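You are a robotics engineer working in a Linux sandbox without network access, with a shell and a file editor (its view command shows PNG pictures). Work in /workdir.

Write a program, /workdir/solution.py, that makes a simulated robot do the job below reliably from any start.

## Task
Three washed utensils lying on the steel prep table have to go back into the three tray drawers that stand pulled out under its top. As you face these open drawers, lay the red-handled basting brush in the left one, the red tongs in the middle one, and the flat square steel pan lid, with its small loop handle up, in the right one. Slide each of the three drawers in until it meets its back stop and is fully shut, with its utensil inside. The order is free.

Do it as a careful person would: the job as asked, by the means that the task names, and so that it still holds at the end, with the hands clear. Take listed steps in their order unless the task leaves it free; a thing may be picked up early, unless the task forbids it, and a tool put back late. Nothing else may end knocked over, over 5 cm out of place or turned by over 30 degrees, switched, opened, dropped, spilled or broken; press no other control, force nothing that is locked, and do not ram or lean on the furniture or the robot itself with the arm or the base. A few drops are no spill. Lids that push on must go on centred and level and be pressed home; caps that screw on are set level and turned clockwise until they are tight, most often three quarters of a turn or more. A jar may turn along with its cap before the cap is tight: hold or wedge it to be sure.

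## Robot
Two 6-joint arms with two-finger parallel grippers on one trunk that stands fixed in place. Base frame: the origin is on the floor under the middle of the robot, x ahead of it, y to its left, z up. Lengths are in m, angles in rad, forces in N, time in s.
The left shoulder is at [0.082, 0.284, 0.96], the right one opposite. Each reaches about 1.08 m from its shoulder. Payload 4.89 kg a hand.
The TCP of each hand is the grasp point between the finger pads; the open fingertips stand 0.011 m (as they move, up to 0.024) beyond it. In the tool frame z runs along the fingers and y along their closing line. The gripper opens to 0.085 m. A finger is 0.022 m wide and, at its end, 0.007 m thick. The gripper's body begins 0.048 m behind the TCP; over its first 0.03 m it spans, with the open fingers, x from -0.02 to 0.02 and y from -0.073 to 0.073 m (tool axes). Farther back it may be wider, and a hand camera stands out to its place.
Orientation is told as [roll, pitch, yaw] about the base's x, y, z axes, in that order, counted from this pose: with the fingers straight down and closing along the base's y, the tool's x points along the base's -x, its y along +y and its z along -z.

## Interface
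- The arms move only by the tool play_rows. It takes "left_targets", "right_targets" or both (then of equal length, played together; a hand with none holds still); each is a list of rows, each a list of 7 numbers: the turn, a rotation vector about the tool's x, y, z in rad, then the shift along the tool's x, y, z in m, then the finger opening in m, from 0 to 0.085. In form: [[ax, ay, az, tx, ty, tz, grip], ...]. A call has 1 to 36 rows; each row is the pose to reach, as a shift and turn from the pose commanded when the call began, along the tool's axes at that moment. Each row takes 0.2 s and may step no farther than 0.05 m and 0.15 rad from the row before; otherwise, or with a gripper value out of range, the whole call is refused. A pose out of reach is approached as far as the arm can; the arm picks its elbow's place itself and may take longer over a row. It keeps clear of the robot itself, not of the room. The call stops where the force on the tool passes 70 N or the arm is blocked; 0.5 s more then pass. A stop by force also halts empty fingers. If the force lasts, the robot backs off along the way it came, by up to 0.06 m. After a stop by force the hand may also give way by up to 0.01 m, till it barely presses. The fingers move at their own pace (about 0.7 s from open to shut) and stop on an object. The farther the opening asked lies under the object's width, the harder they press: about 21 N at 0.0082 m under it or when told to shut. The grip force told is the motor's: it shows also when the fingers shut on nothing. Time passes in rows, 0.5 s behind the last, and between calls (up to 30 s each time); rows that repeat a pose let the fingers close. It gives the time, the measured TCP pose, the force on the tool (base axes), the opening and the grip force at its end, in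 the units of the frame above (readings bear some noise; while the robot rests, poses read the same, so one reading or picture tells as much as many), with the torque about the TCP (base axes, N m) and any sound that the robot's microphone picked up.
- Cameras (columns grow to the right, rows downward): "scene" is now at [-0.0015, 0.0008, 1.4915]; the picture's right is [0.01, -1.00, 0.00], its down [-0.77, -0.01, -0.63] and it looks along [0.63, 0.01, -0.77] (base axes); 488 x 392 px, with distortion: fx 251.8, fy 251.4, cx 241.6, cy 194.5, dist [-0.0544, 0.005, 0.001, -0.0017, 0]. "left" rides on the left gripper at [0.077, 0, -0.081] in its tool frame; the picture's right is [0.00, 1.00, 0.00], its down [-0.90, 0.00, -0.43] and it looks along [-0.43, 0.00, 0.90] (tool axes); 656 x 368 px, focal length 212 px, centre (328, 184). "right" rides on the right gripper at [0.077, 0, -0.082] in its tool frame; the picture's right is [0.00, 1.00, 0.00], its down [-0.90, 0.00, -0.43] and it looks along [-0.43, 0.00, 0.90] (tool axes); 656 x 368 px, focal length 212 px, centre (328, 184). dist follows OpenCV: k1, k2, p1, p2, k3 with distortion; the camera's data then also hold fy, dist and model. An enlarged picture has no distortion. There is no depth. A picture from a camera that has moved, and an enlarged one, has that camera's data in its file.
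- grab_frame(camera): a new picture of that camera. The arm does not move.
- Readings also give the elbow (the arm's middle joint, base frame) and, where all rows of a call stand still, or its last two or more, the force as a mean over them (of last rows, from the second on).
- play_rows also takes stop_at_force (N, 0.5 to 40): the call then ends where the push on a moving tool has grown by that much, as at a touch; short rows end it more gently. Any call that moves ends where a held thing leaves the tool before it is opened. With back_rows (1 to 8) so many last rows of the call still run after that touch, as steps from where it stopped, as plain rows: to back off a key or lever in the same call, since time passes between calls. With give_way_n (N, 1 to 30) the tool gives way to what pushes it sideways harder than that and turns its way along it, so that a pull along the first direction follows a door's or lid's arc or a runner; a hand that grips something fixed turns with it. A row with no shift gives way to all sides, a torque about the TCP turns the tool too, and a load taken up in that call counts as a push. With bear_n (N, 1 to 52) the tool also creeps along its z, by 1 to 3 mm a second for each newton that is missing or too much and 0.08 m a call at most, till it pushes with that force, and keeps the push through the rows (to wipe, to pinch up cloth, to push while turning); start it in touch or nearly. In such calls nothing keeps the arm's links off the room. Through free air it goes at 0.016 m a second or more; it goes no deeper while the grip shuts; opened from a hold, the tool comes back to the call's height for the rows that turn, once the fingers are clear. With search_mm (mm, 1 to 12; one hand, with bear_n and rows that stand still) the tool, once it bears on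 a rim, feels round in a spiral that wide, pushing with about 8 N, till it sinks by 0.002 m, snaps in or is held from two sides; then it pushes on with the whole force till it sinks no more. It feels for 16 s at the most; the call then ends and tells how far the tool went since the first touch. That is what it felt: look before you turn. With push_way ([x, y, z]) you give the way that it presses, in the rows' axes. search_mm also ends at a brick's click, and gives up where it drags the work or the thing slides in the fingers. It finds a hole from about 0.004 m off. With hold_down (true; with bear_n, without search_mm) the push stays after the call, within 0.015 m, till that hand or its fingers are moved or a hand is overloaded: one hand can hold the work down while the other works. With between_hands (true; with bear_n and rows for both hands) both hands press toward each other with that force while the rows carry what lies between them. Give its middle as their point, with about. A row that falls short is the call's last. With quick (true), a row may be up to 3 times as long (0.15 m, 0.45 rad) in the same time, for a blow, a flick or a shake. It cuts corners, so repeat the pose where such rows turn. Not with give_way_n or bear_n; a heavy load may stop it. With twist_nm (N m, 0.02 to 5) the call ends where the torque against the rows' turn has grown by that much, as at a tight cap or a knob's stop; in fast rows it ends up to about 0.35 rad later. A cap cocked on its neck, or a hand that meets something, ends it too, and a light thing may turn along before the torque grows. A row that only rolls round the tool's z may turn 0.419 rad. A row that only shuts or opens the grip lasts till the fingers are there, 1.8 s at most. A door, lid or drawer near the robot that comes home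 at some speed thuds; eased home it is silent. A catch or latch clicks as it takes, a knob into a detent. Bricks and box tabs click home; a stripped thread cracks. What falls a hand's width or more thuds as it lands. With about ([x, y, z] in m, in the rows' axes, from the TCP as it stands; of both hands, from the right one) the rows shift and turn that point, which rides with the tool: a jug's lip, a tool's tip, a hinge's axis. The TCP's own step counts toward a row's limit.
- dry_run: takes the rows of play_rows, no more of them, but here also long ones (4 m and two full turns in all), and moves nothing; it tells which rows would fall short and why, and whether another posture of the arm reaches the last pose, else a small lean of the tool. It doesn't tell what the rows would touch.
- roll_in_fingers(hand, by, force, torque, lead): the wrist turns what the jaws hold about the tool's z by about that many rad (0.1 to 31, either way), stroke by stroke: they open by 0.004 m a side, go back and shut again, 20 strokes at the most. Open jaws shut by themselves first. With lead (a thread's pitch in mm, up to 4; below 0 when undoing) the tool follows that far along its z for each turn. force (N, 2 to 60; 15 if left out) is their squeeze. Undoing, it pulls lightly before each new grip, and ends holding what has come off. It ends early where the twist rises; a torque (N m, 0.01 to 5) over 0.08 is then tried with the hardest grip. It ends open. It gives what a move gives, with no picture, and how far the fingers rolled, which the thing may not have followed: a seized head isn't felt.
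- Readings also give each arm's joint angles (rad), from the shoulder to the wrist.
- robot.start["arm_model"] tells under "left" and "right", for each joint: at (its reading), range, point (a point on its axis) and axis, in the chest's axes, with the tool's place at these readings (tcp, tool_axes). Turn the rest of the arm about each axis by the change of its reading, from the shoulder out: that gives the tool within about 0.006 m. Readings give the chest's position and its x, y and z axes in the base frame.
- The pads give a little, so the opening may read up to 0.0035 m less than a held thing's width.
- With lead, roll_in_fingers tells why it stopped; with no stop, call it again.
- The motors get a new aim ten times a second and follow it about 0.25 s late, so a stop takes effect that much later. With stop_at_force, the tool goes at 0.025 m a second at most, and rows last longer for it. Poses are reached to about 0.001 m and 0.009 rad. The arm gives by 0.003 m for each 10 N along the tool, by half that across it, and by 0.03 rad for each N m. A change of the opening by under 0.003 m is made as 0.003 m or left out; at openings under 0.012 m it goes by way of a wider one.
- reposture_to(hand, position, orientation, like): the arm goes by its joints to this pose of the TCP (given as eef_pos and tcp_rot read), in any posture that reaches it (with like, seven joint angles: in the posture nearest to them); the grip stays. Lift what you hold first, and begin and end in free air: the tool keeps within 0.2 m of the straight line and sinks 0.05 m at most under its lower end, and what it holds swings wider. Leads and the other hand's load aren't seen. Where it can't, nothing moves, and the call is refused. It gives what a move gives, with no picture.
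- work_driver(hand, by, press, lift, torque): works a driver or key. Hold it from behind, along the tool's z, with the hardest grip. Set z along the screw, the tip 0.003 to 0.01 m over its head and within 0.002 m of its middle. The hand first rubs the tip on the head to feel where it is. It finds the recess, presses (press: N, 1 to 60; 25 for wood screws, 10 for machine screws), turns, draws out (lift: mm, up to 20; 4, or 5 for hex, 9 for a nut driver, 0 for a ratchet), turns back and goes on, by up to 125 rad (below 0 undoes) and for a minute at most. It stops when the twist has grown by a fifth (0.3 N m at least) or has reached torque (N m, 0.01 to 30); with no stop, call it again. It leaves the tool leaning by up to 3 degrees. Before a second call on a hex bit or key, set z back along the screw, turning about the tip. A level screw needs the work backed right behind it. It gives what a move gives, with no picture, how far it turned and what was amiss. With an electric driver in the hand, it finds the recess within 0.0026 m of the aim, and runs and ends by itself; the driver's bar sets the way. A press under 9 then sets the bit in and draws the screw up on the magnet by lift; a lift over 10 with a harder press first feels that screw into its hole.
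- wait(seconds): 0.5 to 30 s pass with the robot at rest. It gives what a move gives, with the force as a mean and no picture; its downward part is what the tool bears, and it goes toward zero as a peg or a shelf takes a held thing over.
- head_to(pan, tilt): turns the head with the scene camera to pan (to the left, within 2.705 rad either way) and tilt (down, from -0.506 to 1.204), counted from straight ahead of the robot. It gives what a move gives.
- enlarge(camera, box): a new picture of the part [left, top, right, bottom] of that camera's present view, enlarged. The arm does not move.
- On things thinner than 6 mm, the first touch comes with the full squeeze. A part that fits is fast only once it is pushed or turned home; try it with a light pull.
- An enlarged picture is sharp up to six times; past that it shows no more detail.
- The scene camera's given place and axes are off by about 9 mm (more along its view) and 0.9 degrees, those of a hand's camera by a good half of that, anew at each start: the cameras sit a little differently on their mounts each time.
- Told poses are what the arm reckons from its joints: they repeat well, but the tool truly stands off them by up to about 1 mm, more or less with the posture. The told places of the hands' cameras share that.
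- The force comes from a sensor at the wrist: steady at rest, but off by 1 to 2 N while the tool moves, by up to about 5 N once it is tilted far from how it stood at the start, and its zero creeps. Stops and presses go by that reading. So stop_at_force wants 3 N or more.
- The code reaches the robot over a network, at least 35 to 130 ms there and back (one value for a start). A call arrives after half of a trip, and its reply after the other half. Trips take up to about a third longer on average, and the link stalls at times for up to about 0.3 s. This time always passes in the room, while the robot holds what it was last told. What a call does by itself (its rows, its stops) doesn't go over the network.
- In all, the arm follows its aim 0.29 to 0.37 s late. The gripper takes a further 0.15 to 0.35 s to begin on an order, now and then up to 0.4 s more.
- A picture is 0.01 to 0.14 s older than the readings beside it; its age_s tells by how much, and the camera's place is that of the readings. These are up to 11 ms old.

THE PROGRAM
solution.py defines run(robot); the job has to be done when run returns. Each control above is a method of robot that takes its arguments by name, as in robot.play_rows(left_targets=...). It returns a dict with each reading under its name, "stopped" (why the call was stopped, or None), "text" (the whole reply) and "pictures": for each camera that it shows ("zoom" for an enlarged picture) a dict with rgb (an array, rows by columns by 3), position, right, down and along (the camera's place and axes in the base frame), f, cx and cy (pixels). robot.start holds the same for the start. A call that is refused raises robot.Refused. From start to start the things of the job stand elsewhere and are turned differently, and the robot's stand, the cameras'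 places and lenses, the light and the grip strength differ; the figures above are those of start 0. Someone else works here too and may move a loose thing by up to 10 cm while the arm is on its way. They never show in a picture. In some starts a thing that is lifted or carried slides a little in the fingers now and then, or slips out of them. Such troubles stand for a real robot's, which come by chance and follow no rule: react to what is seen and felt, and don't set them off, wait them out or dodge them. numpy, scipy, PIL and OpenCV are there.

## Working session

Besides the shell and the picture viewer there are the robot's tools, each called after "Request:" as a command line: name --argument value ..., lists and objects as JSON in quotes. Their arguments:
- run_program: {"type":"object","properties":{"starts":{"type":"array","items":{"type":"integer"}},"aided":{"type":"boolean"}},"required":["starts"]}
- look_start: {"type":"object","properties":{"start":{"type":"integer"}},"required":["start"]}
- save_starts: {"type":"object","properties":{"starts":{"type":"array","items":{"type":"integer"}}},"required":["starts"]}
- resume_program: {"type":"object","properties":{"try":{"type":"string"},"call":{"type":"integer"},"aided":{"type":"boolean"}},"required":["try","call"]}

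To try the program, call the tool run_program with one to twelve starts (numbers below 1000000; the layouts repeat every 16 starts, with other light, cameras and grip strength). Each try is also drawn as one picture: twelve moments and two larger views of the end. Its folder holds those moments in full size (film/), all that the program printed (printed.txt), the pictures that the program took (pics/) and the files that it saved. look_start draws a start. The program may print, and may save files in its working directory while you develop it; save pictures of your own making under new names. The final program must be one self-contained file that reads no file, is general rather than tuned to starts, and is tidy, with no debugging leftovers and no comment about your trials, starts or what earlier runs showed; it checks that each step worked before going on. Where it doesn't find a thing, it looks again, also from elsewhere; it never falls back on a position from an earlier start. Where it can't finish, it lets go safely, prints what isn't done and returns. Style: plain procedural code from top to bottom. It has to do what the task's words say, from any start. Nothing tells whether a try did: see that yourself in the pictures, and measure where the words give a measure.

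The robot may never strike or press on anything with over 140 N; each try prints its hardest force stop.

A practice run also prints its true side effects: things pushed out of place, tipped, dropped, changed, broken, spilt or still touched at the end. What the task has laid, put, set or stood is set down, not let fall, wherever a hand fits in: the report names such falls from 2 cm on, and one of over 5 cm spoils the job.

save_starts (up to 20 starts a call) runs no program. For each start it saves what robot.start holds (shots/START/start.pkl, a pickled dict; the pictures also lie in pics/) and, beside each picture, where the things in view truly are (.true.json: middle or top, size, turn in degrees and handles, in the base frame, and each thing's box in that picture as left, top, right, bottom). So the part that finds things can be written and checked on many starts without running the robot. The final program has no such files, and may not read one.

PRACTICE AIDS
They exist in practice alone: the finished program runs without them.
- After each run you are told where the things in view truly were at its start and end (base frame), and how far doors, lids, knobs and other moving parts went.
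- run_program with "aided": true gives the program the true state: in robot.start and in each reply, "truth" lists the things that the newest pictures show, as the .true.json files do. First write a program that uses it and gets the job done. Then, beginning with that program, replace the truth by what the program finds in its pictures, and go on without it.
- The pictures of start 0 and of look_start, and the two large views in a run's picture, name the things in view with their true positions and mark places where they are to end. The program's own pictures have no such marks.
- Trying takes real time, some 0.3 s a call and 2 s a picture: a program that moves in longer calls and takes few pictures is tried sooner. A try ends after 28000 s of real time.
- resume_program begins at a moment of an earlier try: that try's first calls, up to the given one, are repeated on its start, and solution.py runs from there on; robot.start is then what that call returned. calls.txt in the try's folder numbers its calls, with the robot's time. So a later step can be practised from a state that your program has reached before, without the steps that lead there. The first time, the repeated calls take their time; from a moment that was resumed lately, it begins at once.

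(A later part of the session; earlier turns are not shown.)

View /workdir/views/scenes0.png

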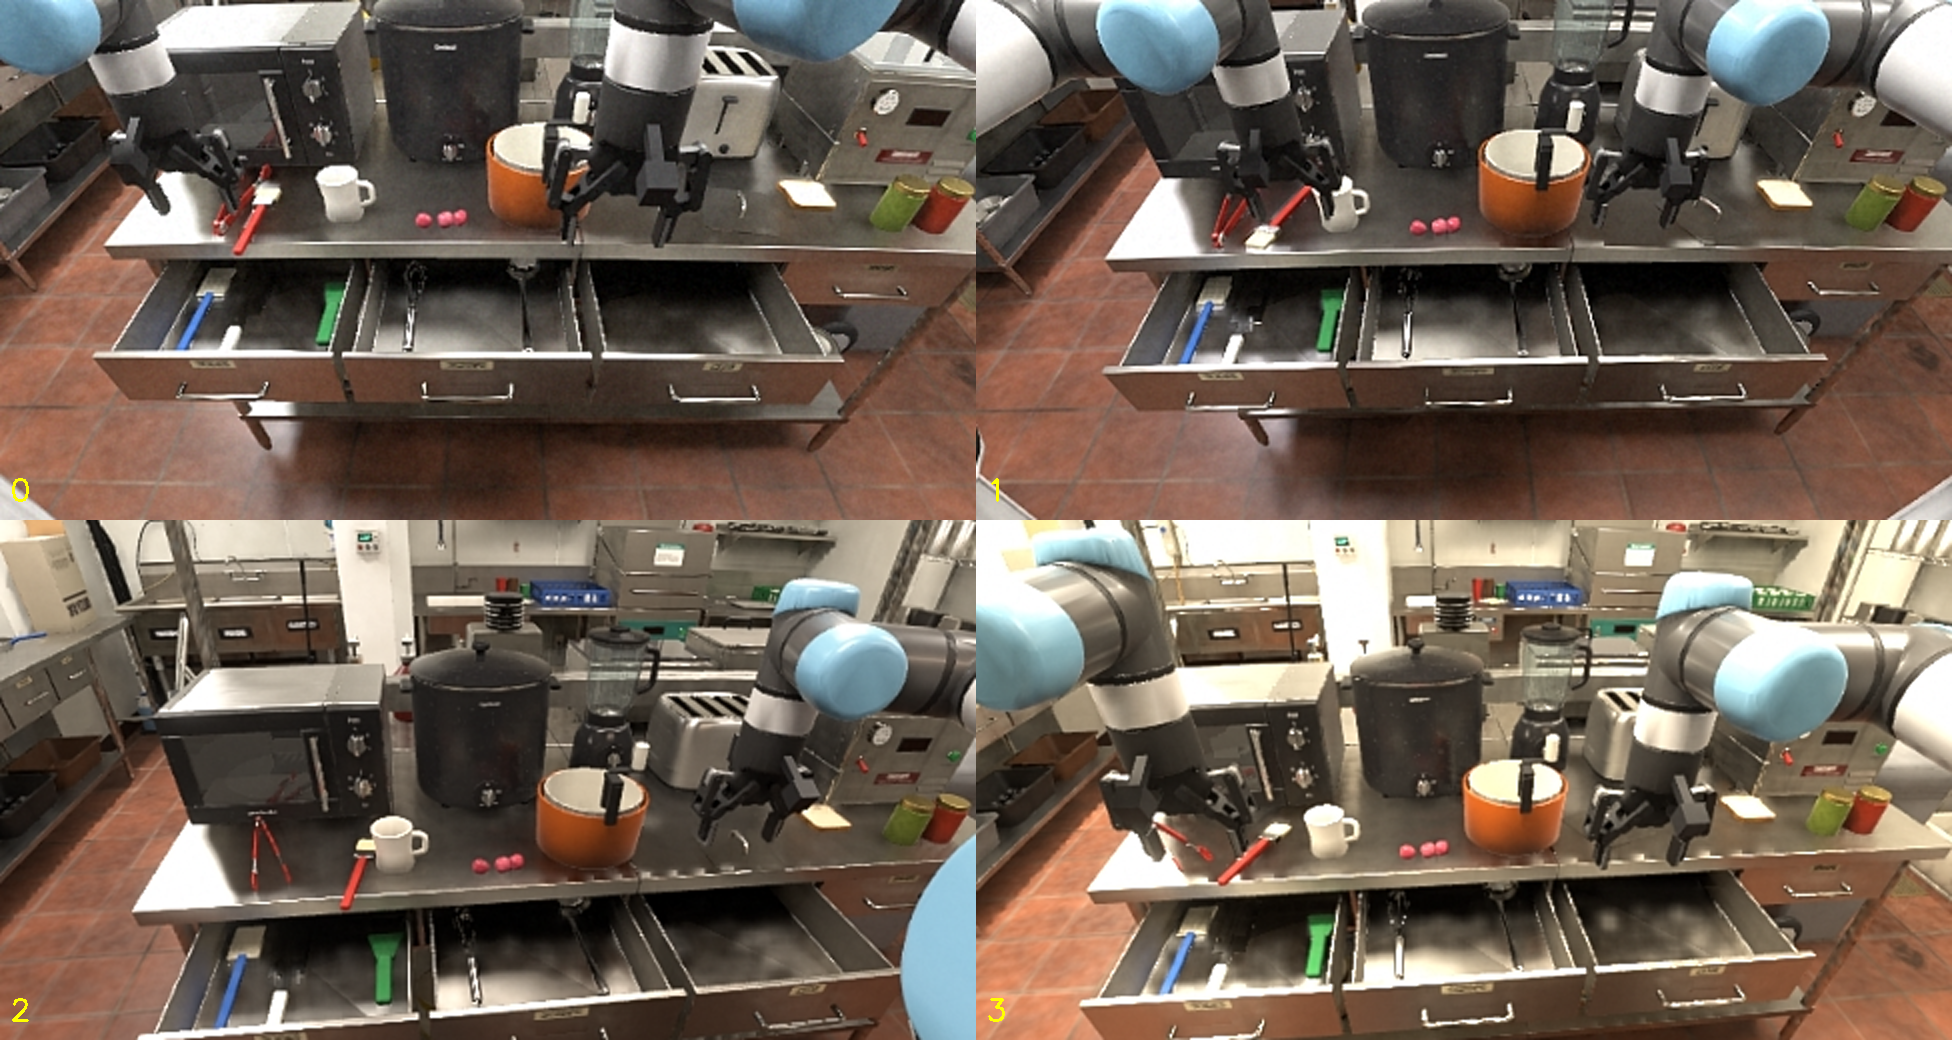

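View /workdir/views/scenes2.png

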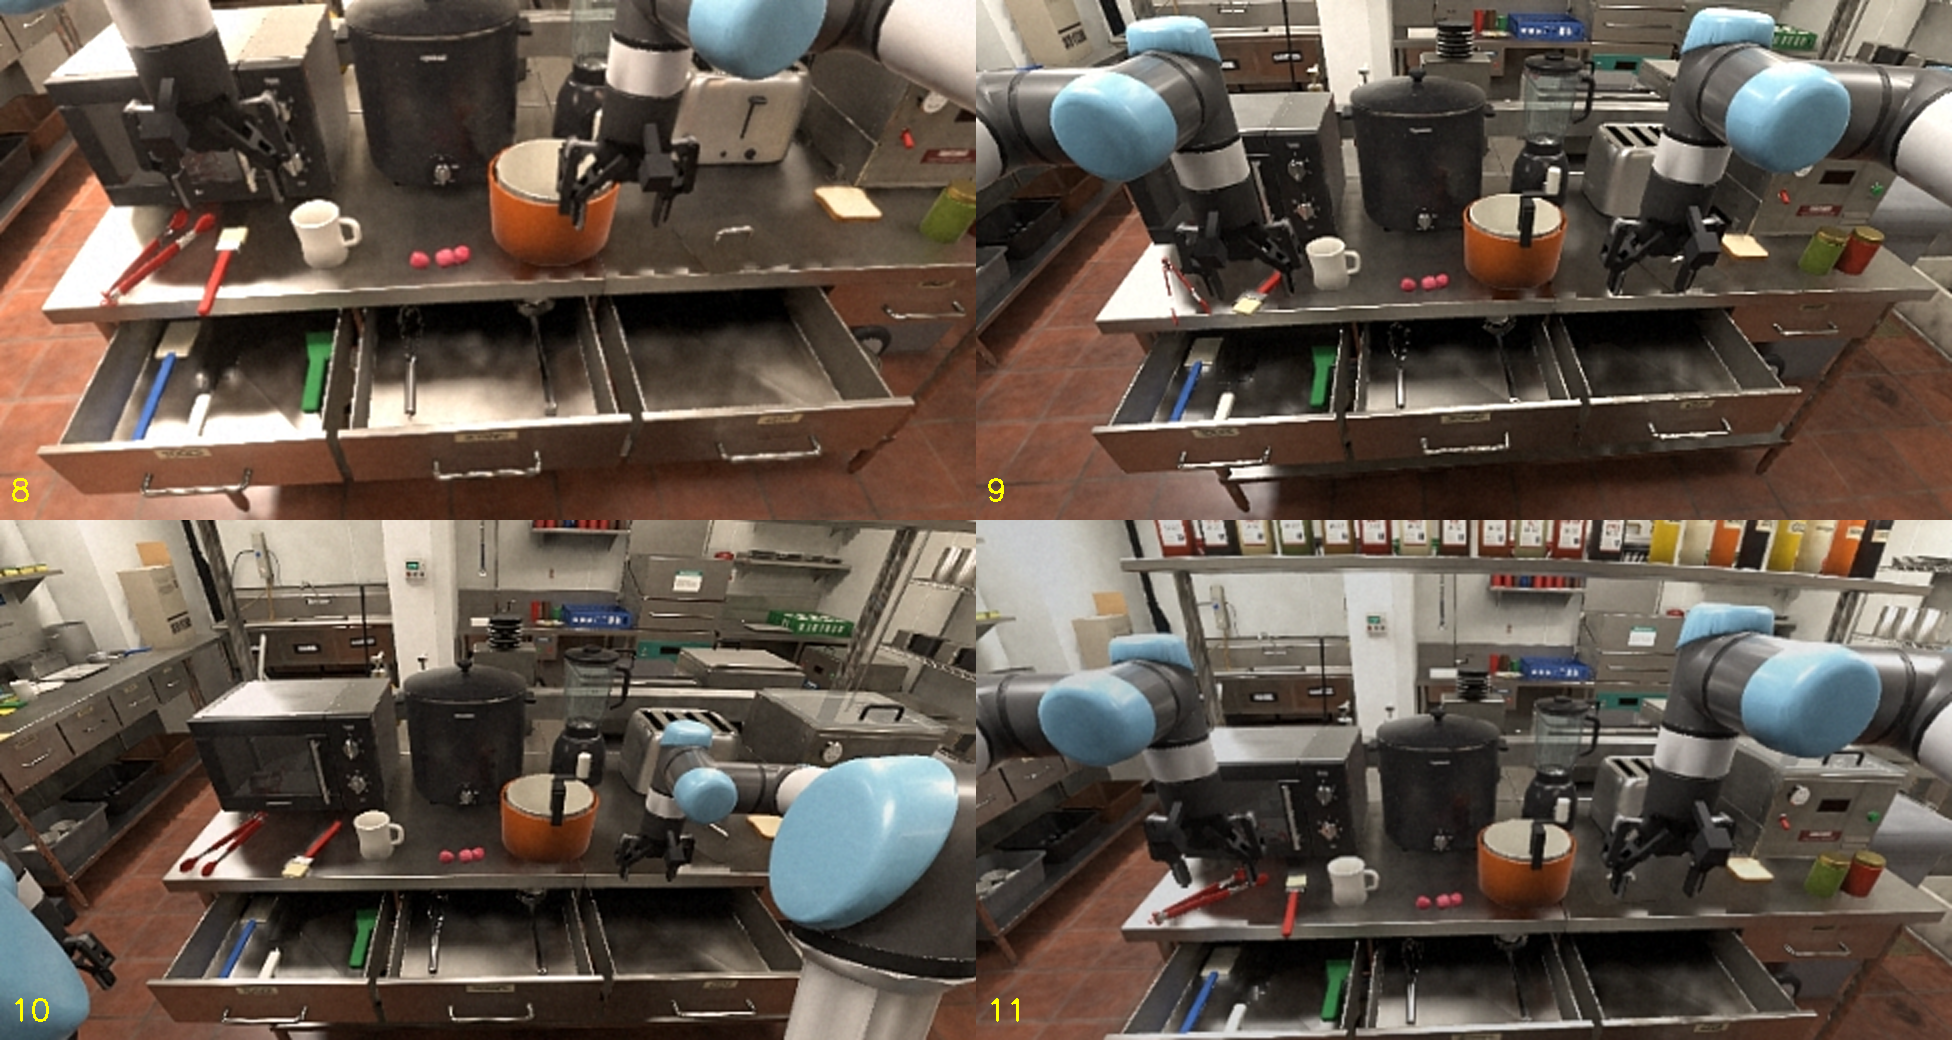

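View /workdir/views/scenes3.png

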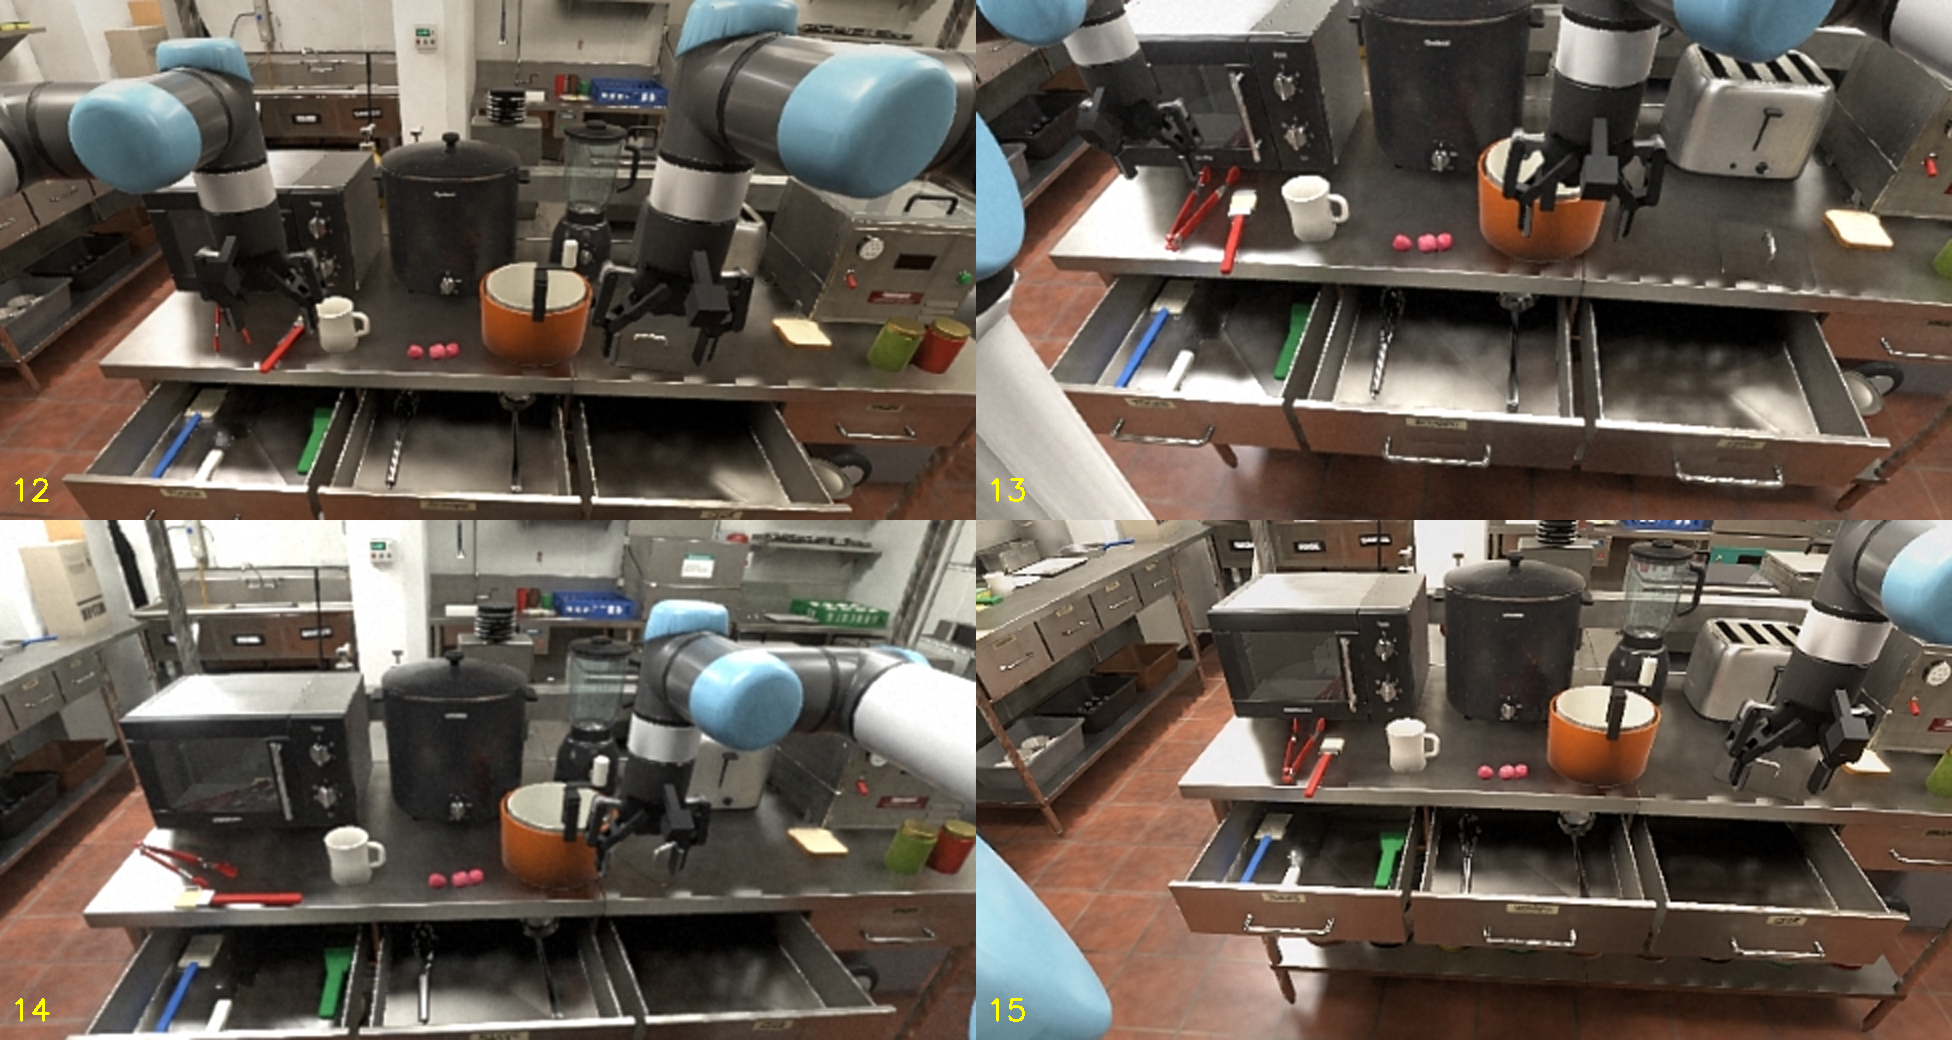

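```bash
cd /workdir; cat > solution.py <<'E'
import numpy as np, pickle, time
from scipy.spatial.transform import Rotation as Rot
R0=np.diag([-1.,1,-1])
def rot(r): return Rot.from_euler('xyz',r).as_matrix()@R0
def run(robot):
    S={'r':robot.start}
    shots={}
    def move(h,p,rpy,g=0.085):
        r=S['r']; p0=np.array(r[h+'_eef_pos']); Ra=rot(r[h+'_tcp_rot']); Rb=rot(rpy)
        dp=Ra.T@(np.array(p)-p0); rv=Rot.from_matrix(Ra.T@Rb).as_rotvec()
        n=int(max(np.linalg.norm(dp)/0.04,np.linalg.norm(rv)/0.13))+1
        rows=[list(rv*k/n)+list(dp*k/n)+[g] for k in range(1,n+1)]
        t=time.time()
        S['r']=robot.play_rows(**{h+'_targets':rows})
        print(h,p,rpy,'->',S['r'][h+'_eef_pos'],S['r'][h+'_tcp_rot'],S['r']['stopped'],list(S['r'].get('pictures',{})),time.time()-t)
    def keep(n,r):
        for c,p in r['pictures'].items(): shots[n+'_'+c]=p
    print([k for k in robot.start]); 
    move('left',[0.45,0.7,1.15],[0,0,0]); print(S['r']['text'])
    move('right',[0.45,-0.7,1.15],[0,0,0])
    r=robot.head_to(pan=0.0,tilt=0.75); print(r['text'])
    r=robot.grab_frame(camera='scene'); keep('s',r); print(r['text'])
    r=robot.enlarge(camera='scene',box=[40,100,200,260]); keep('zl',r); print(r['text'],{k:(v if k!='rgb' else v.shape) for k,v in r['pictures']['zoom'].items()})
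    r=robot.enlarge(camera='scene',box=[330,110,440,200]); keep('zr',r); print({k:(v if k!='rgb' else v.shape) for k,v in r['pictures']['zoom'].items()})
    move('left',[0.85,0.56,1.02],[0,0,0]); keep('a',robot.grab_frame(camera='left'))
    move('right',[0.84,-0.49,1.02],[0,0,0]); keep('a',robot.grab_frame(camera='right'))
    r=robot.enlarge(camera='right',box=[200,60,456,260]); keep('a',r); print({k:(v if k!='rgb' else v.shape) for k,v in r['pictures']['zoom'].items()})
    move('right',[0.80,-0.49,1.0],[0,-0.5,0]); keep('b',robot.grab_frame(camera='right'))
    move('left',[0.80,0.56,1.0],[0,-0.5,0]); keep('b',robot.grab_frame(camera='left'))
    move('left',[0.62,0.536,1.05],[0,0,0]); keep('c',robot.grab_frame(camera='left'))
    move('right',[0.62,-0.378,1.05],[0,0,0]); keep('c',robot.grab_frame(camera='right'))
    move('left',[0.62,0.079,1.05],[0,0,0],0.0); keep('d',robot.grab_frame(camera='left'))
    r=robot.dry_run(left_targets=[[0,0,0,-0.3,0,0,0.0],[0,0,0,-0.6,0,0,0.0]]); print(r['text'],list(r))
    pickle.dump(shots,open('shots.pkl','wb'))
E
```

```text
(no output)
```

Request:
run_program --starts '[13]' --aided true

```text
start 13: the program ran to its end; ended at 25 s after 22 calls; force stops 0; side effects: none; picture: runs/002_start13/film.png
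truly, at the start (base frame, m): basting brush middle [0.808, 0.498, 0.887], turned 11.0 degrees; tool drawer tray top [0.7, 0.536, 0.719], turned -90.0 degrees; tool drawer middle [0.604, 0.535, 0.753], slid to 0.3 (shut 0.0, open 0.368); tongs middle [0.885, 0.615, 0.895], turned 0.0 degrees; scoop drawer tray top [0.7, 0.079, 0.719], turned -90.0 degrees; scoop drawer middle [0.604, 0.078, 0.753], slid to 0.3 (shut 0.0, open 0.368); sixth-size pan lid middle [0.837, -0.491, 0.898], turned -10.0 degrees; lid drawer tray top [0.7, -0.378, 0.719], turned -90.0 degrees; lid drawer middle [0.604, -0.379, 0.753], slid to 0.3 (shut 0.0, open 0.368); mug middle [0.83, 0.334, 0.926], turned -90.0 degrees; microwave power dial middle [1.01, 0.417, 1.074], turned to 180.0 degrees (shut 0.0, open 180.0); scraper middle [0.69, 0.386, 0.729], turned 0.0 degrees; wet radish middle [0.788, 0.174, 0.893], turned -90.0 degrees; microwave timer dial middle [1.01, 0.417, 0.977], turned to 0.0 degrees (shut 0.0, open 300.0); turner middle [0.685, 0.586, 0.728], turned 0.0 degrees; wet radish middle [0.787, 0.131, 0.893], turned -89.0 degrees
truly, at the end (base frame, m): basting brush middle [0.808, 0.498, 0.887], turned 11.0 degrees; tool drawer tray top [0.7, 0.536, 0.719], turned -90.0 degrees; tool drawer middle [0.604, 0.535, 0.753], slid to 0.3 (shut 0.0, open 0.368); tongs middle [0.885, 0.615, 0.895], turned 0.0 degrees; scoop drawer tray top [0.7, 0.079, 0.719], turned -90.0 degrees; scoop drawer middle [0.604, 0.078, 0.753], slid to 0.3 (shut 0.0, open 0.368); sixth-size pan lid middle [0.837, -0.491, 0.898], turned -10.0 degrees; lid drawer tray top [0.7, -0.378, 0.719], turned -90.0 degrees; lid drawer middle [0.604, -0.379, 0.753], slid to 0.3 (shut 0.0, open 0.368);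 wet radish middle [0.787, 0.131, 0.893], turned -89.0 degrees; wet radish middle [0.796, 0.1, 0.894], turned -83.0 degrees; wet radish middle [0.788, 0.174, 0.893], turned -90.0 degrees; spinner crank middle [0.785, -0.113, 1.114], turned to -0.0 degrees (shut 0.0, open 360.0); salad spinner middle [0.862, -0.07, 0.985], turned -90.0 degrees; spinner basket middle [0.87, -0.07, 0.936], turned to -0.0 degrees (shut 0.0, open 360.0); whisk middle [0.7, 0.209, 0.746], turned 0.0 degrees
truly, parts that move: tool drawer slides from 0 (shut) to 368 (open) mm: 300 at the start, 300 to 300 on the way, 300 at the end; scoop drawer slides from 0 (shut) to 368 (open) mm: 300 at the start, 300 to 300 on the way, 300 at the end; lid drawer slides from 0 (shut) to 368 (open) mm: 300 at the start, 300 to 300 on the way, 300 at the end; microwave power dial turns from 0 (shut) to 180 (open) degrees: 180 at the start, 180 to 180 on the way, 180 at the end; microwave timer dial turns from 0 (shut) to 300 (open) degrees: 0 at the start, 0 to 0 on the way, 0 at the end; microwave door turns from 0 (shut) to 100 (open) degrees: 0 at the start, 0 to 0 on the way, 0 at the end; microwave turntable turns from 0 (shut) to 90 (open) degrees: 0 at the start, 0 to 0 on the way, 0 at the end; toaster cancel button slides from 0 (shut) to 2 (open) mm: -0 at the start, -0 to -0 on the way, -0 at the end
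, -0.01, 0.0]
left_gripper_width: 0.0852
left_finger_force: 0.0
left_joint angles: [-0.906, -0.072, 0.0, 1.621, 1.55, 1.571, -0.904]
left_elbow: [0.047, 0.3919, 1.384]
right_eef_pos: [0.4498, -0.7, 1.1495]
right_tcp_rot: [0.0, 0.0, 0.0]
right_contact_force: [0.1, 0.5, -0.2]
right_ft_torque: [-0.06, 0.02, -0.03]
right_gripper_width: 0.0852
right_finger_force: 0.1
right_joint angles: [-0.906, -0.073, 0.0, 1.625, 1.552, 1.571, -0.906]
right_elbow: [0.0459, -0.3909, 1.3841]
chest position: [0.0002, 0.0, 0.9599]
chest axes: [[1.0, 0.0, 0.0], [0.0, 1.0, 0.0], [0.0, 0.0, 1.0]]
head pan, tilt: [0.0, 0.749]
taken
2.36 times; it has an f, cx and cy of its own {'position': array([ 0.0063, -0.    ,  1.5033]), 'right': array([-3.e-04, -1.e+00,  0.e+00]), 'down': array([-6.811e-01,  2.000e-04, -7.322e-01]), 'along': array([ 7.322e-01, -3.000e-04, -6.811e-01]), 'f': 627.7, 'cx': 539.5, 'cy': 232.1, 'age_s': 0.034, 'rgb': (392, 488, 3)}
{'position': array([ 0.0063, -0.    ,  1.5033]), 'right': array([-4.e-04, -1.e+00,  0.e+00]), 'down': array([-6.810e-01,  2.000e-04, -7.322e-01]), 'along': array([ 7.322e-01, -3.000e-04, -6.810e-01]), 'f': 1100.5, 'cx': -368.7, 'cy': 367.2, 'age_s': 0.038, 'rgb': (392, 488, 3)}
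left [0.85, 0.56, 1.02] [0, 0, 0] -> [0.8496, 0.5586, 1.019] [0.0, 0.002, 0.002] None [] 3.6483051776885986
right [0.84, -0.49, 1.02] [0, 0, 0] -> [0.8403, -0.4892, 1.0189] [0.0, 0.0, 0.0] None [] 3.4192214012145996
{'position': array([ 0.7631, -0.4893,  1.1006]), 'right': array([ 2.0e-04,  1.0e+00, -1.1e-03]), 'down': array([9.022e-01, 3.000e-04, 4.313e-01]), 'along': array([ 0.4313, -0.0011, -0.9022]), 'f': 389.3, 'cx': 328.0, 'cy': 228.2, 'age_s': 0.027, 'rgb': (368, 656, 3)}
right [0.8, -0.49, 1.0] [0, -0.5, 0] -> [0.7999, -0.4909, 1.0011] [0.0, -0.502, -0.002] None [] 1.9245834350585938
left [0.8, 0.56, 1.0] [0, -0.5, 0] -> [0.7999, 0.5605, 0.9997] [0.001, -0.501, -0.004] None [] 1.8715832233428955
left [0.62, 0.536, 1.05] [0, 0, 0] -> [0.6199, 0.5357, 1.0507] [0.0, -0.003, -0.002] None [] 2.0732176303863525
right [0.62, -0.378, 1.05] [0, 0, 0] -> [0.6199, -0.3785, 1.0501] [-0.003, -0.005, -0.002] None [] 2.5994181632995605
left [0.62, 0.079, 1.05] [0, 0, 0] -> [0.6206, 0.0787, 1.05] [0.0, 0.002, 0.0] None [] 3.76027512550354
left hand would fall short: row 1, 2 (row 1: joint 3 at its end (1 is at the shoulder); short by 0.072 m and 0.0 rad; no clear posture reaches the last pose from here) ['stopped', 'text', 'left hand would fall short', 'truth', 'pictures']
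```

```bash
cd /workdir; ls runs/002_start13 runs/002_start13/pics runs/002_start13/film; cat runs/002_start13/calls.txt | cut -c1-150 | head -30; head -30 runs/002_start13/printed.txt
```

```text
runs/002_start13:
calls.txt
film
film.png
pics
printed.txt
shots.pkl
solution.py

runs/002_start13/film:
00_0s.png
01_6s.png
02_6s.png
03_7s.png
04_7s.png
05_14s.png
06_14s.png
07_20s.png
08_20s.png
09_25s.png
10_25s.png
11_25s.png

runs/002_start13/pics:
000_left.json
000_left.png
000_right.json
000_right.png
000_scene.json
000_scene.png
005_scene.json
005_scene.png
006_zoom.json
006_zoom.png
007_zoom.json
007_zoom.png
009_left.json
009_left.png
012_right.json
012_right.png
013_zoom.json
013_zoom.png
015_right.json
015_right.png
017_left.json
017_left.png
020_left.json
020_left.png
022_right.json
022_right.png
025_left.json
025_left.png
1 2.3 s play_rows
2 6.2 s play_rows
3 7.4 s head_to
4 7.4 s grab_frame
5 7.5 s enlarge
6 7.6 s enlarge
7 10.8 s play_rows
8 11.0 s grab_frame
9 14.2 s play_rows
10 14.3 s grab_frame
11 14.4 s enlarge
12 16.1 s play_rows
13 16.2 s grab_frame
14 17.7 s play_rows
15 17.8 s grab_frame
16 19.5 s play_rows
17 19.6 s grab_frame
18 21.5 s play_rows
19 21.6 s grab_frame
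20 24.6 s play_rows
21 24.7 s grab_frame
22 24.8 s dry_run
['stopped', 'text', 't', 'left_eef_pos', 'left_tcp_rot', 'left_contact_force', 'left_ft_torque', 'left_gripper_width', 'left_finger_force', 'left_joint angles', 'left_elbow', 'right_eef_pos', 'right_tcp_rot', 'right_contact_force', 'right_ft_torque', 'right_gripper_width', 'right_finger_force', 'right_joint angles', 'right_elbow', 'chest position', 'chest axes', 'head pan, tilt', 'truth', 'pictures', 'arm_model']
left [0.45, 0.7, 1.15] [0, 0, 0] -> [0.4496, 0.7002, 1.1503] [-0.002, -0.004, 0.002] None [] 2.6178789138793945
t: 2.3
left_eef_pos: [0.4496, 0.7002, 1.1503]
left_tcp_rot: [-0.002, -0.004, 0.002]
left_contact_force: [1.1, -0.3, -0.4]
left_ft_torque: [0.05, 0.14, 0.0]
left_gripper_width: 0.0852
left_finger_force: 0.0
left_joint angles: [-0.908, -0.073, 0.0, 1.623, 1.55, 1.567, -0.906]
left_elbow: [0.046, 0.391, 1.384]
right_eef_pos: [0.4689, -0.0717, 1.1631]
right_tcp_rot: [0.0, -0.002, 0.0]
right_contact_force: [0.6, 0.1, -0.3]
right_ft_torque: [-0.02, 0.06, -0.01]
right_gripper_width: 0.0852
right_finger_force: 0.1
right_joint angles: [0.454, 0.068, 0.0, 1.45, 1.518, 1.571, 0.454]
right_elbow: [0.0828, -0.401, 1.3839]
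left joints allow a turn about the tool's z of: [2.094, -3.84]
chest position: [0.0001, 0.0, 0.9599]
chest axes: [[1.0, 0.0001, 0.0001], [-0.0001, 1.0, 0.0001], [-0.0001, -0.0001, 1.0]]
head pan, tilt: [0.101, 0.911]
right [0.45, -0.7, 1.15] [0, 0, 0] -> [0.4497, -0.6998, 1.1499] [0.002, -0.002, 0.0] None [] 4.317605018615723
t: 7.4
left_eef_pos: [0.4501, 0.7003, 1.1499]
left_tcp_rot: [0.0, 0.0, 0.002]
left_contact_force: [0.0, -1.1, -1.6]
left_ft_torque: [0.15, -0.01, 0.0]
left_gripper_width: 0.0852
```

View /workdir/runs/002_start13/film.png

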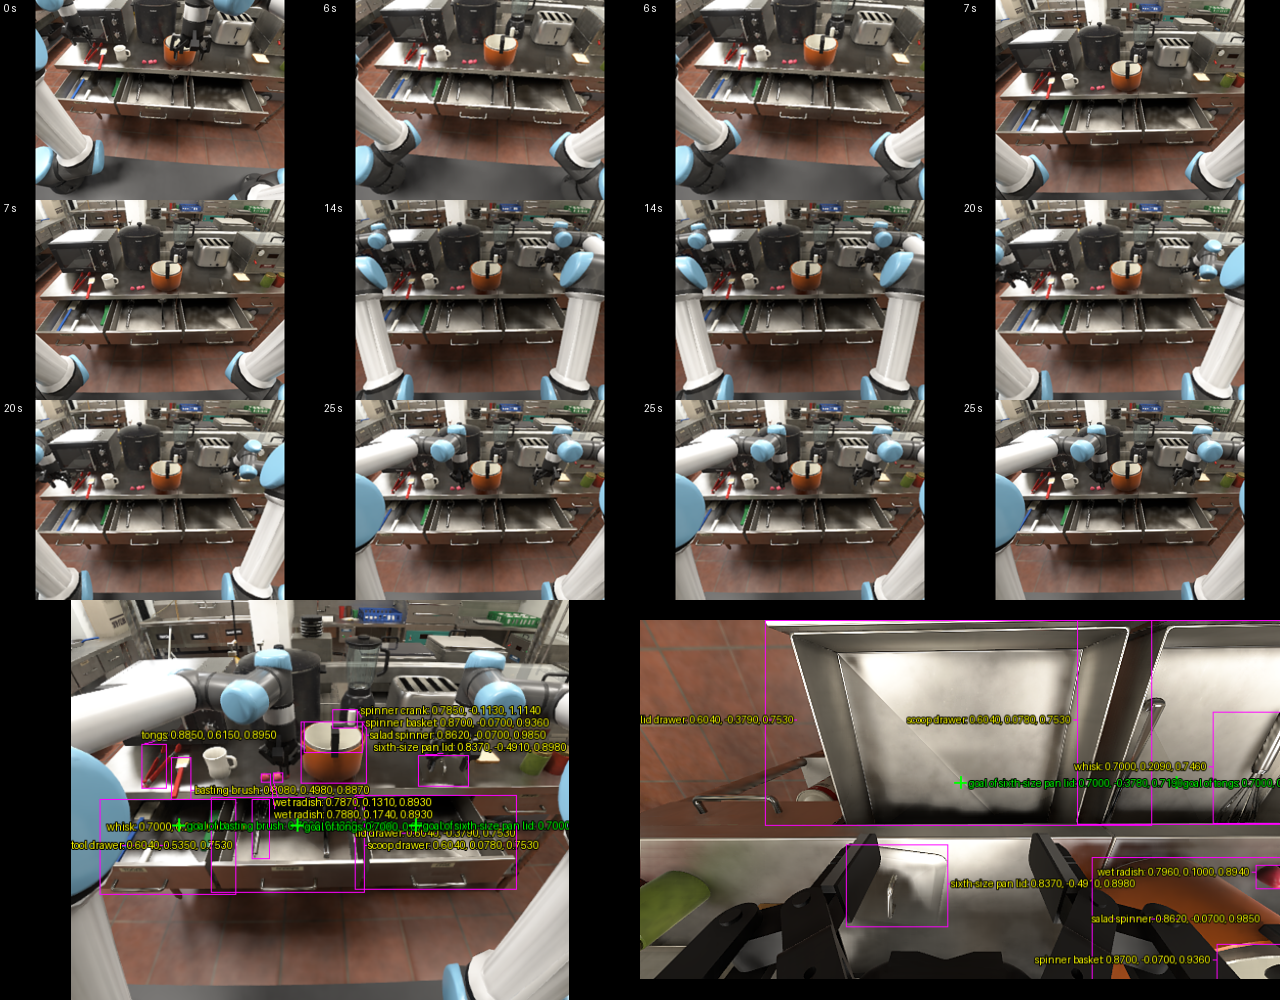

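```bash
cd /workdir; cat > tools/mont.py <<'E'
import sys,cv2,numpy as np
def mont(files,out,cols=2,scale=1.0,label=True):
    ims=[]
    for f in files:
        i=cv2.imread(f) if isinstance(f,str) else f
        i=cv2.resize(i,None,fx=scale,fy=scale,interpolation=cv2.INTER_CUBIC if scale>1 else cv2.INTER_AREA)
        if label and isinstance(f,str): cv2.putText(i,'/'.join(f.replace('/pics','').split('/')[-2:])[:-4],(3,12),0,0.45,(0,255,255),1)
        ims.append(i)
    H=max(i.shape[0] for i in ims);W=max(i.shape[1] for i in ims)
    rows=(len(ims)+cols-1)//cols
    M=np.zeros((rows*H,cols*W,3),np.uint8)
    for k,i in enumerate(ims): M[k//cols*H:k//cols*H+i.shape[0],k%cols*W:k%cols*W+i.shape[1]]=i
    cv2.imwrite(out,M)
if __name__=='__main__':
    mont(sys.argv[4:],sys.argv[1],int(sys.argv[2]),float(sys.argv[3]))
E
P=runs/002_start13/pics; python3 tools/mont.py views/a.png 2 1.3 $P/009_left.png $P/012_right.png $P/017_left.png $P/015_right.png $P/020_left.png $P/025_left.png; python3 tools/mont.py views/b.png 2 1.3 $P/005_scene.png $P/006_zoom.png $P/007_zoom.png $P/013_zoom.png
```

```text
(no output)
```

View /workdir/views/a.png

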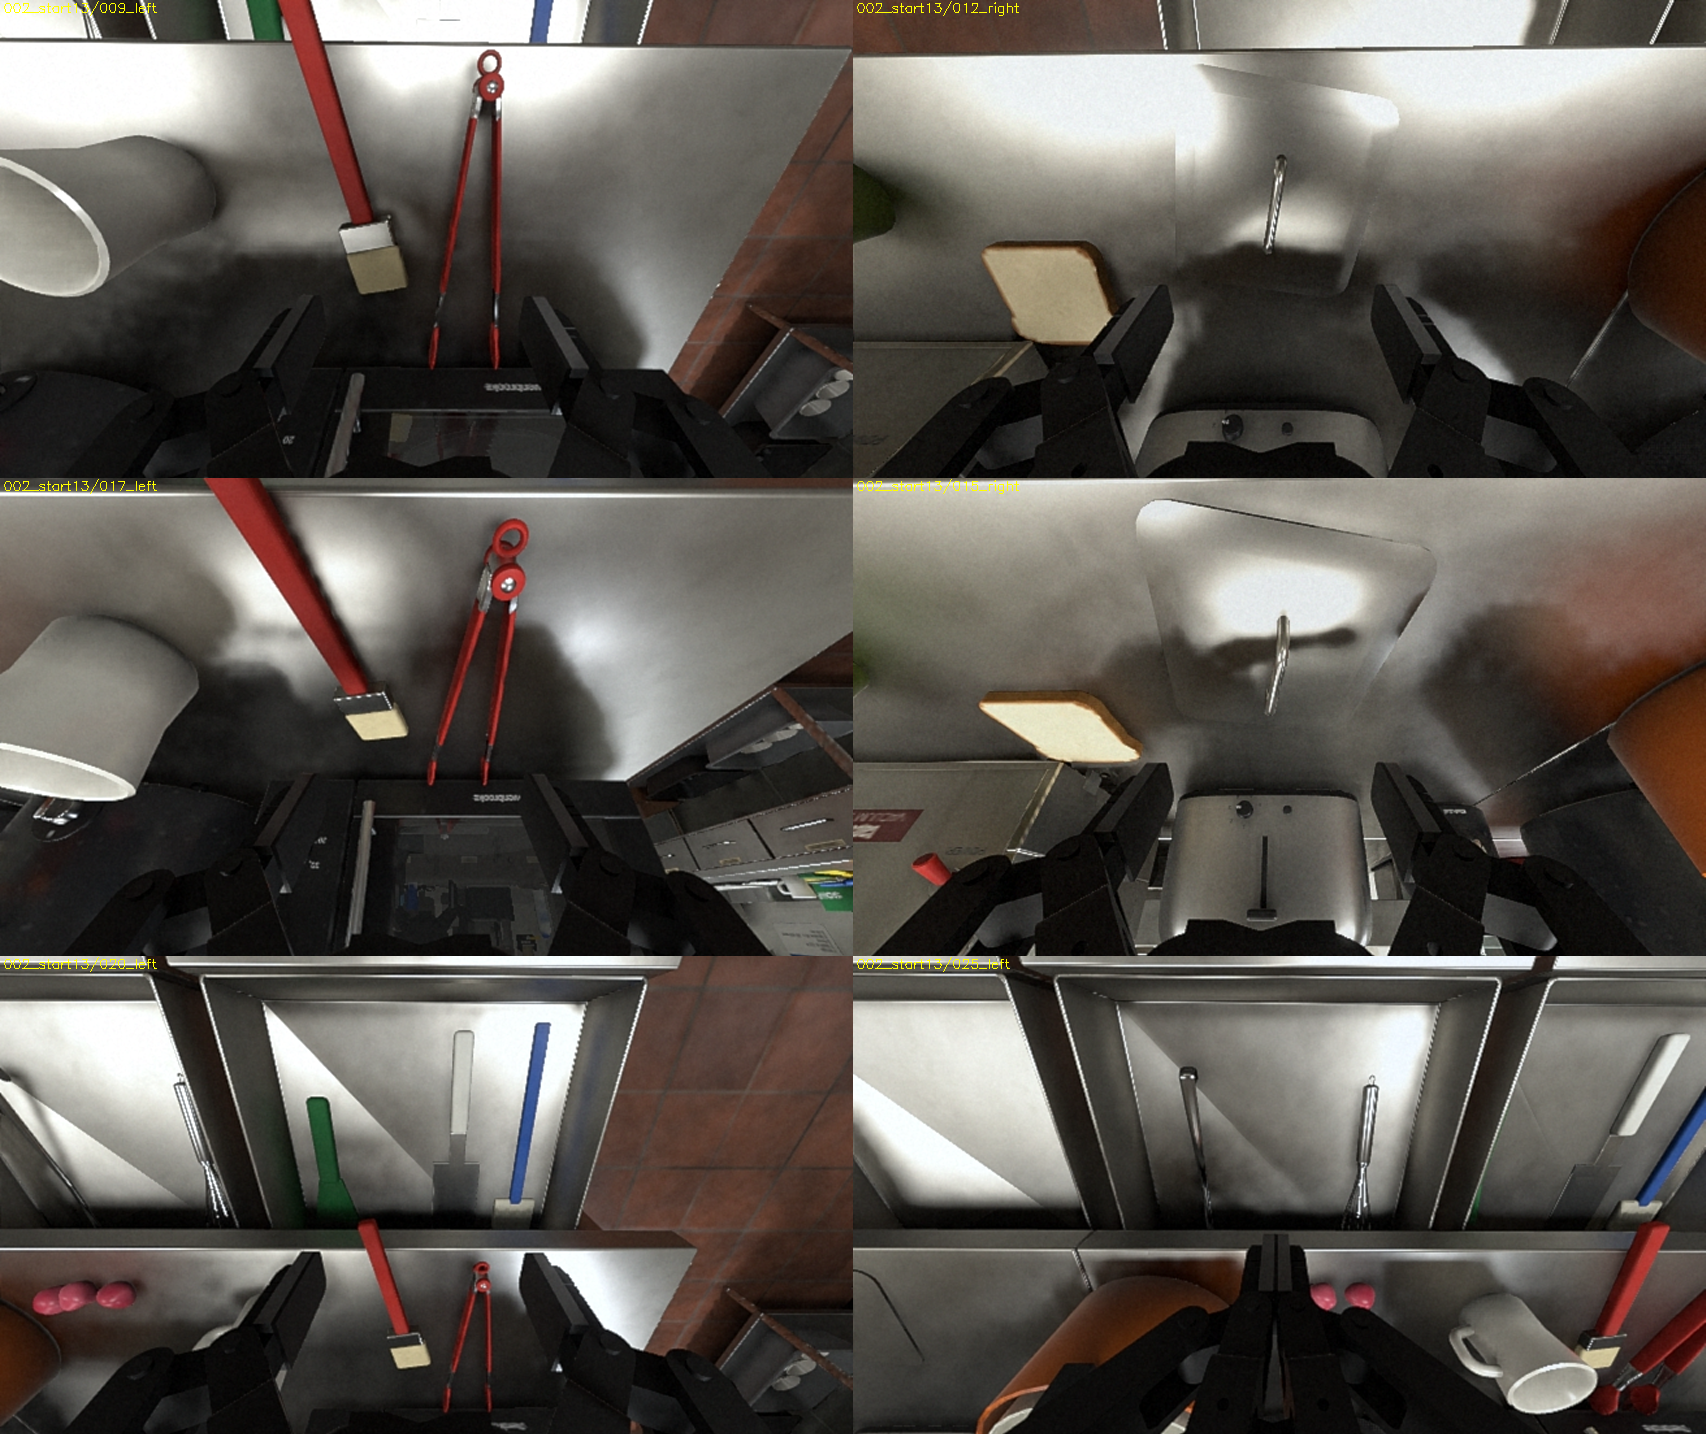

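View /workdir/views/b.png

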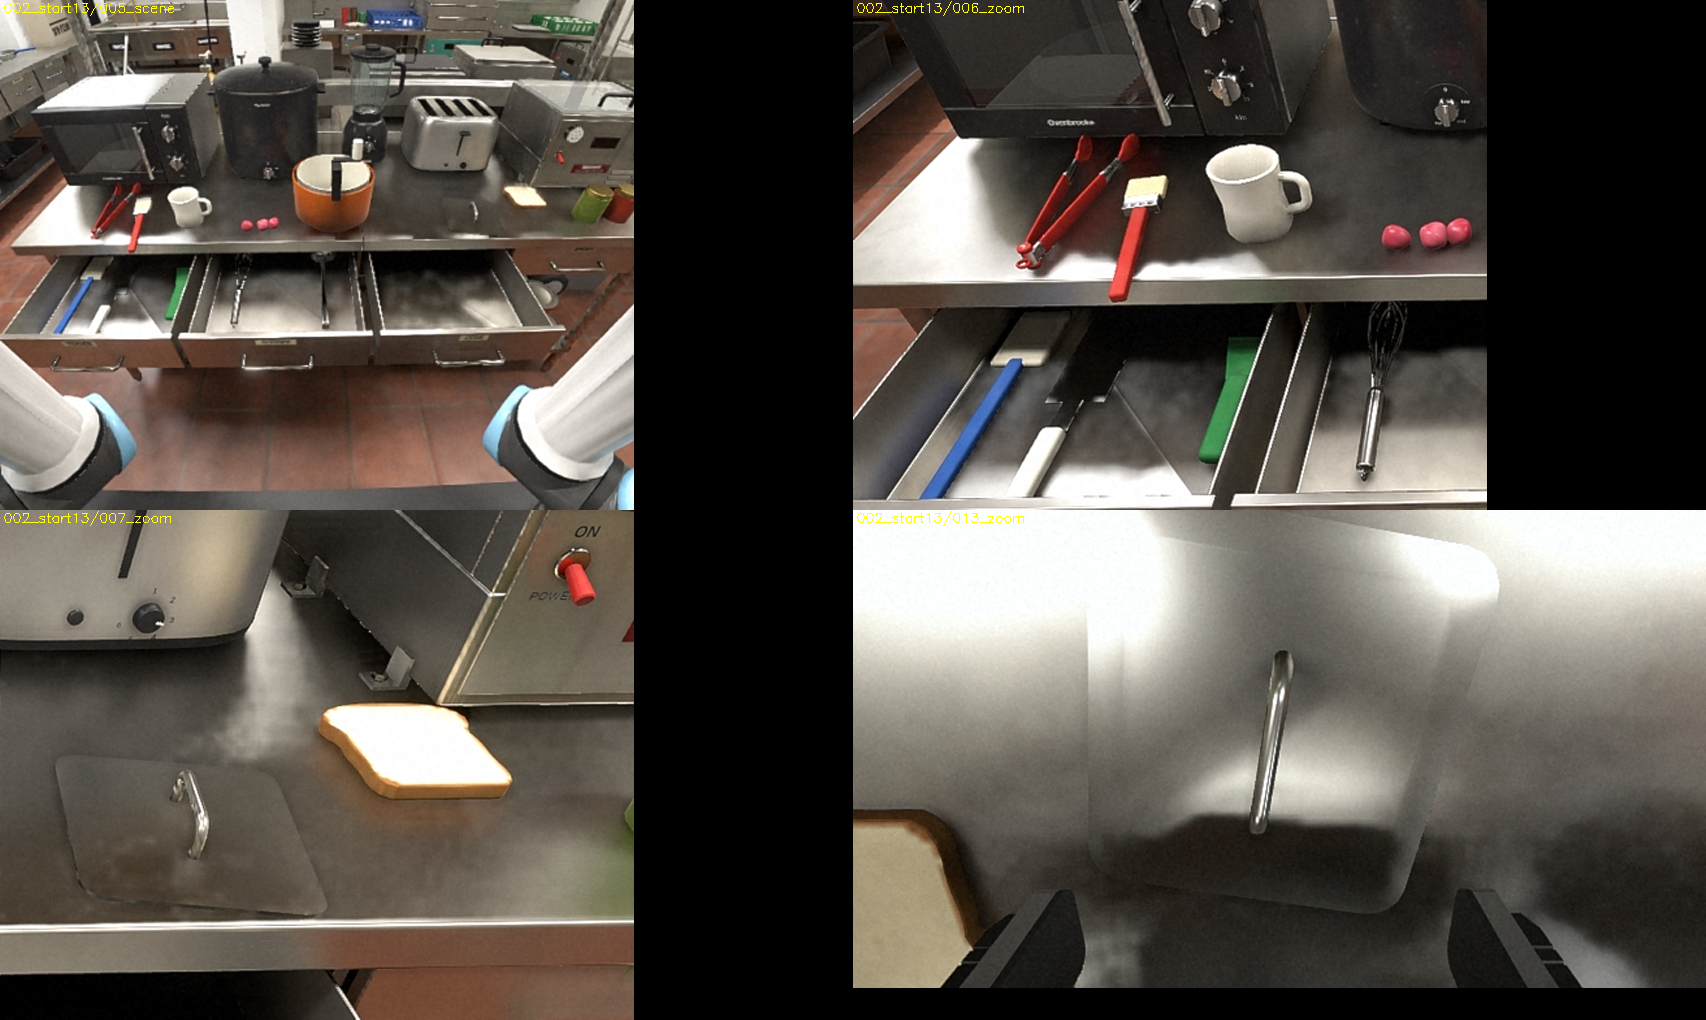

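```bash
cd /workdir; cat > tools/dev.py <<'E'
import json,cv2,numpy as np,glob,pickle
from mont import mont
def load(f):
    f=f[:-4] if f.endswith('.png') else f
    p=json.load(open(f+'.json'))
    for k in ('position','right','down','along','dist'):
        if k in p: p[k]=np.array(p[k],float)
    p['rgb']=cv2.imread(f+'.png')[...,::-1].copy()
    return p
def proj(p,P):
    d=np.asarray(P,float)-p['position']
    z=d@p['along'];x=d@p['right']/z;y=d@p['down']/z
    if 'dist' in p:
        k1,k2,p1,p2,k3=p['dist'];r=x*x+y*y;g=1+r*(k1+r*(k2+r*k3))
        x,y=x*g+2*p1*x*y+p2*(r+2*x*x),y*g+p1*(r+2*y*y)+2*p2*x*y
    return np.stack([p['cx']+p['f']*x,p['cy']+p.get('fy',p['f'])*y],-1)
def ray(p,uv):
    K=np.array([[p['f'],0,p['cx']],[0,p.get('fy',p['f']),p['cy']],[0,0,1.]])
    x,y=cv2.undistortPoints(np.array([[uv]],float),K,p.get('dist',np.zeros(5)))[0,0]
    d=p['right']*x+p['down']*y+p['along'];return d/np.linalg.norm(d)
def onz(p,uv,z):
    d=ray(p,uv);return p['position']+d*(z-p['position'][2])/d[2]
def onx(p,uv,x):
    d=ray(p,uv);return p['position']+d*(x-p['position'][0])/d[0]
def tri(obs):
    A=np.zeros((3,3));b=np.zeros(3)
    for p,uv in obs:
        d=ray(p,uv);M=np.eye(3)-np.outer(d,d);A+=M;b+=M@p['position']
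    return np.linalg.solve(A,b)
def ortho(p,xr,yr,z,res=0.0005,grid=0.02):
    xs=np.arange(xr[1],xr[0],-res);ys=np.arange(yr[1],yr[0],-res)
    X,Y=np.meshgrid(xs,ys,indexing='ij')
    uv=proj(p,np.stack([X,Y,np.full_like(X,z)],-1)).astype(np.float32)
    im=cv2.remap(p['rgb'][...,::-1],uv[...,0],uv[...,1],cv2.INTER_CUBIC).copy()
    if grid:
        for x in np.arange(np.ceil(xr[0]/grid)*grid,xr[1],grid):
            r=int(round((xr[1]-x)/res));im[r:r+1,::4]=(0,255,0);cv2.putText(im,'%.2f'%x,(0,r-2),0,0.35,(0,255,255),1)
        for y in np.arange(np.ceil(yr[0]/grid)*grid,yr[1],grid):
            c=int(round((yr[1]-y)/res));im[::4,c:c+1]=(0,255,0);cv2.putText(im,'%.2f'%y,(c-14,10),0,0.35,(0,255,255),1)
    return im
E
cat > /tmp/a.py <<'E'
import sys;sys.path.insert(0,'tools')
from dev import *
P='runs/002_start13/pics/'
a=ortho(load(P+'009_left'),(0.67,1.05),(0.44,0.68),0.894,0.0004)
b=ortho(load(P+'017_left'),(0.67,1.05),(0.44,0.68),0.894,0.0004)
c=ortho(load(P+'013_zoom'),(0.67,1.05),(-0.61,-0.37),0.883,0.0004)
mont([a,b,c],'views/a.png',3)
E
python3 /tmp/a.py
```

```text
(no output)
```

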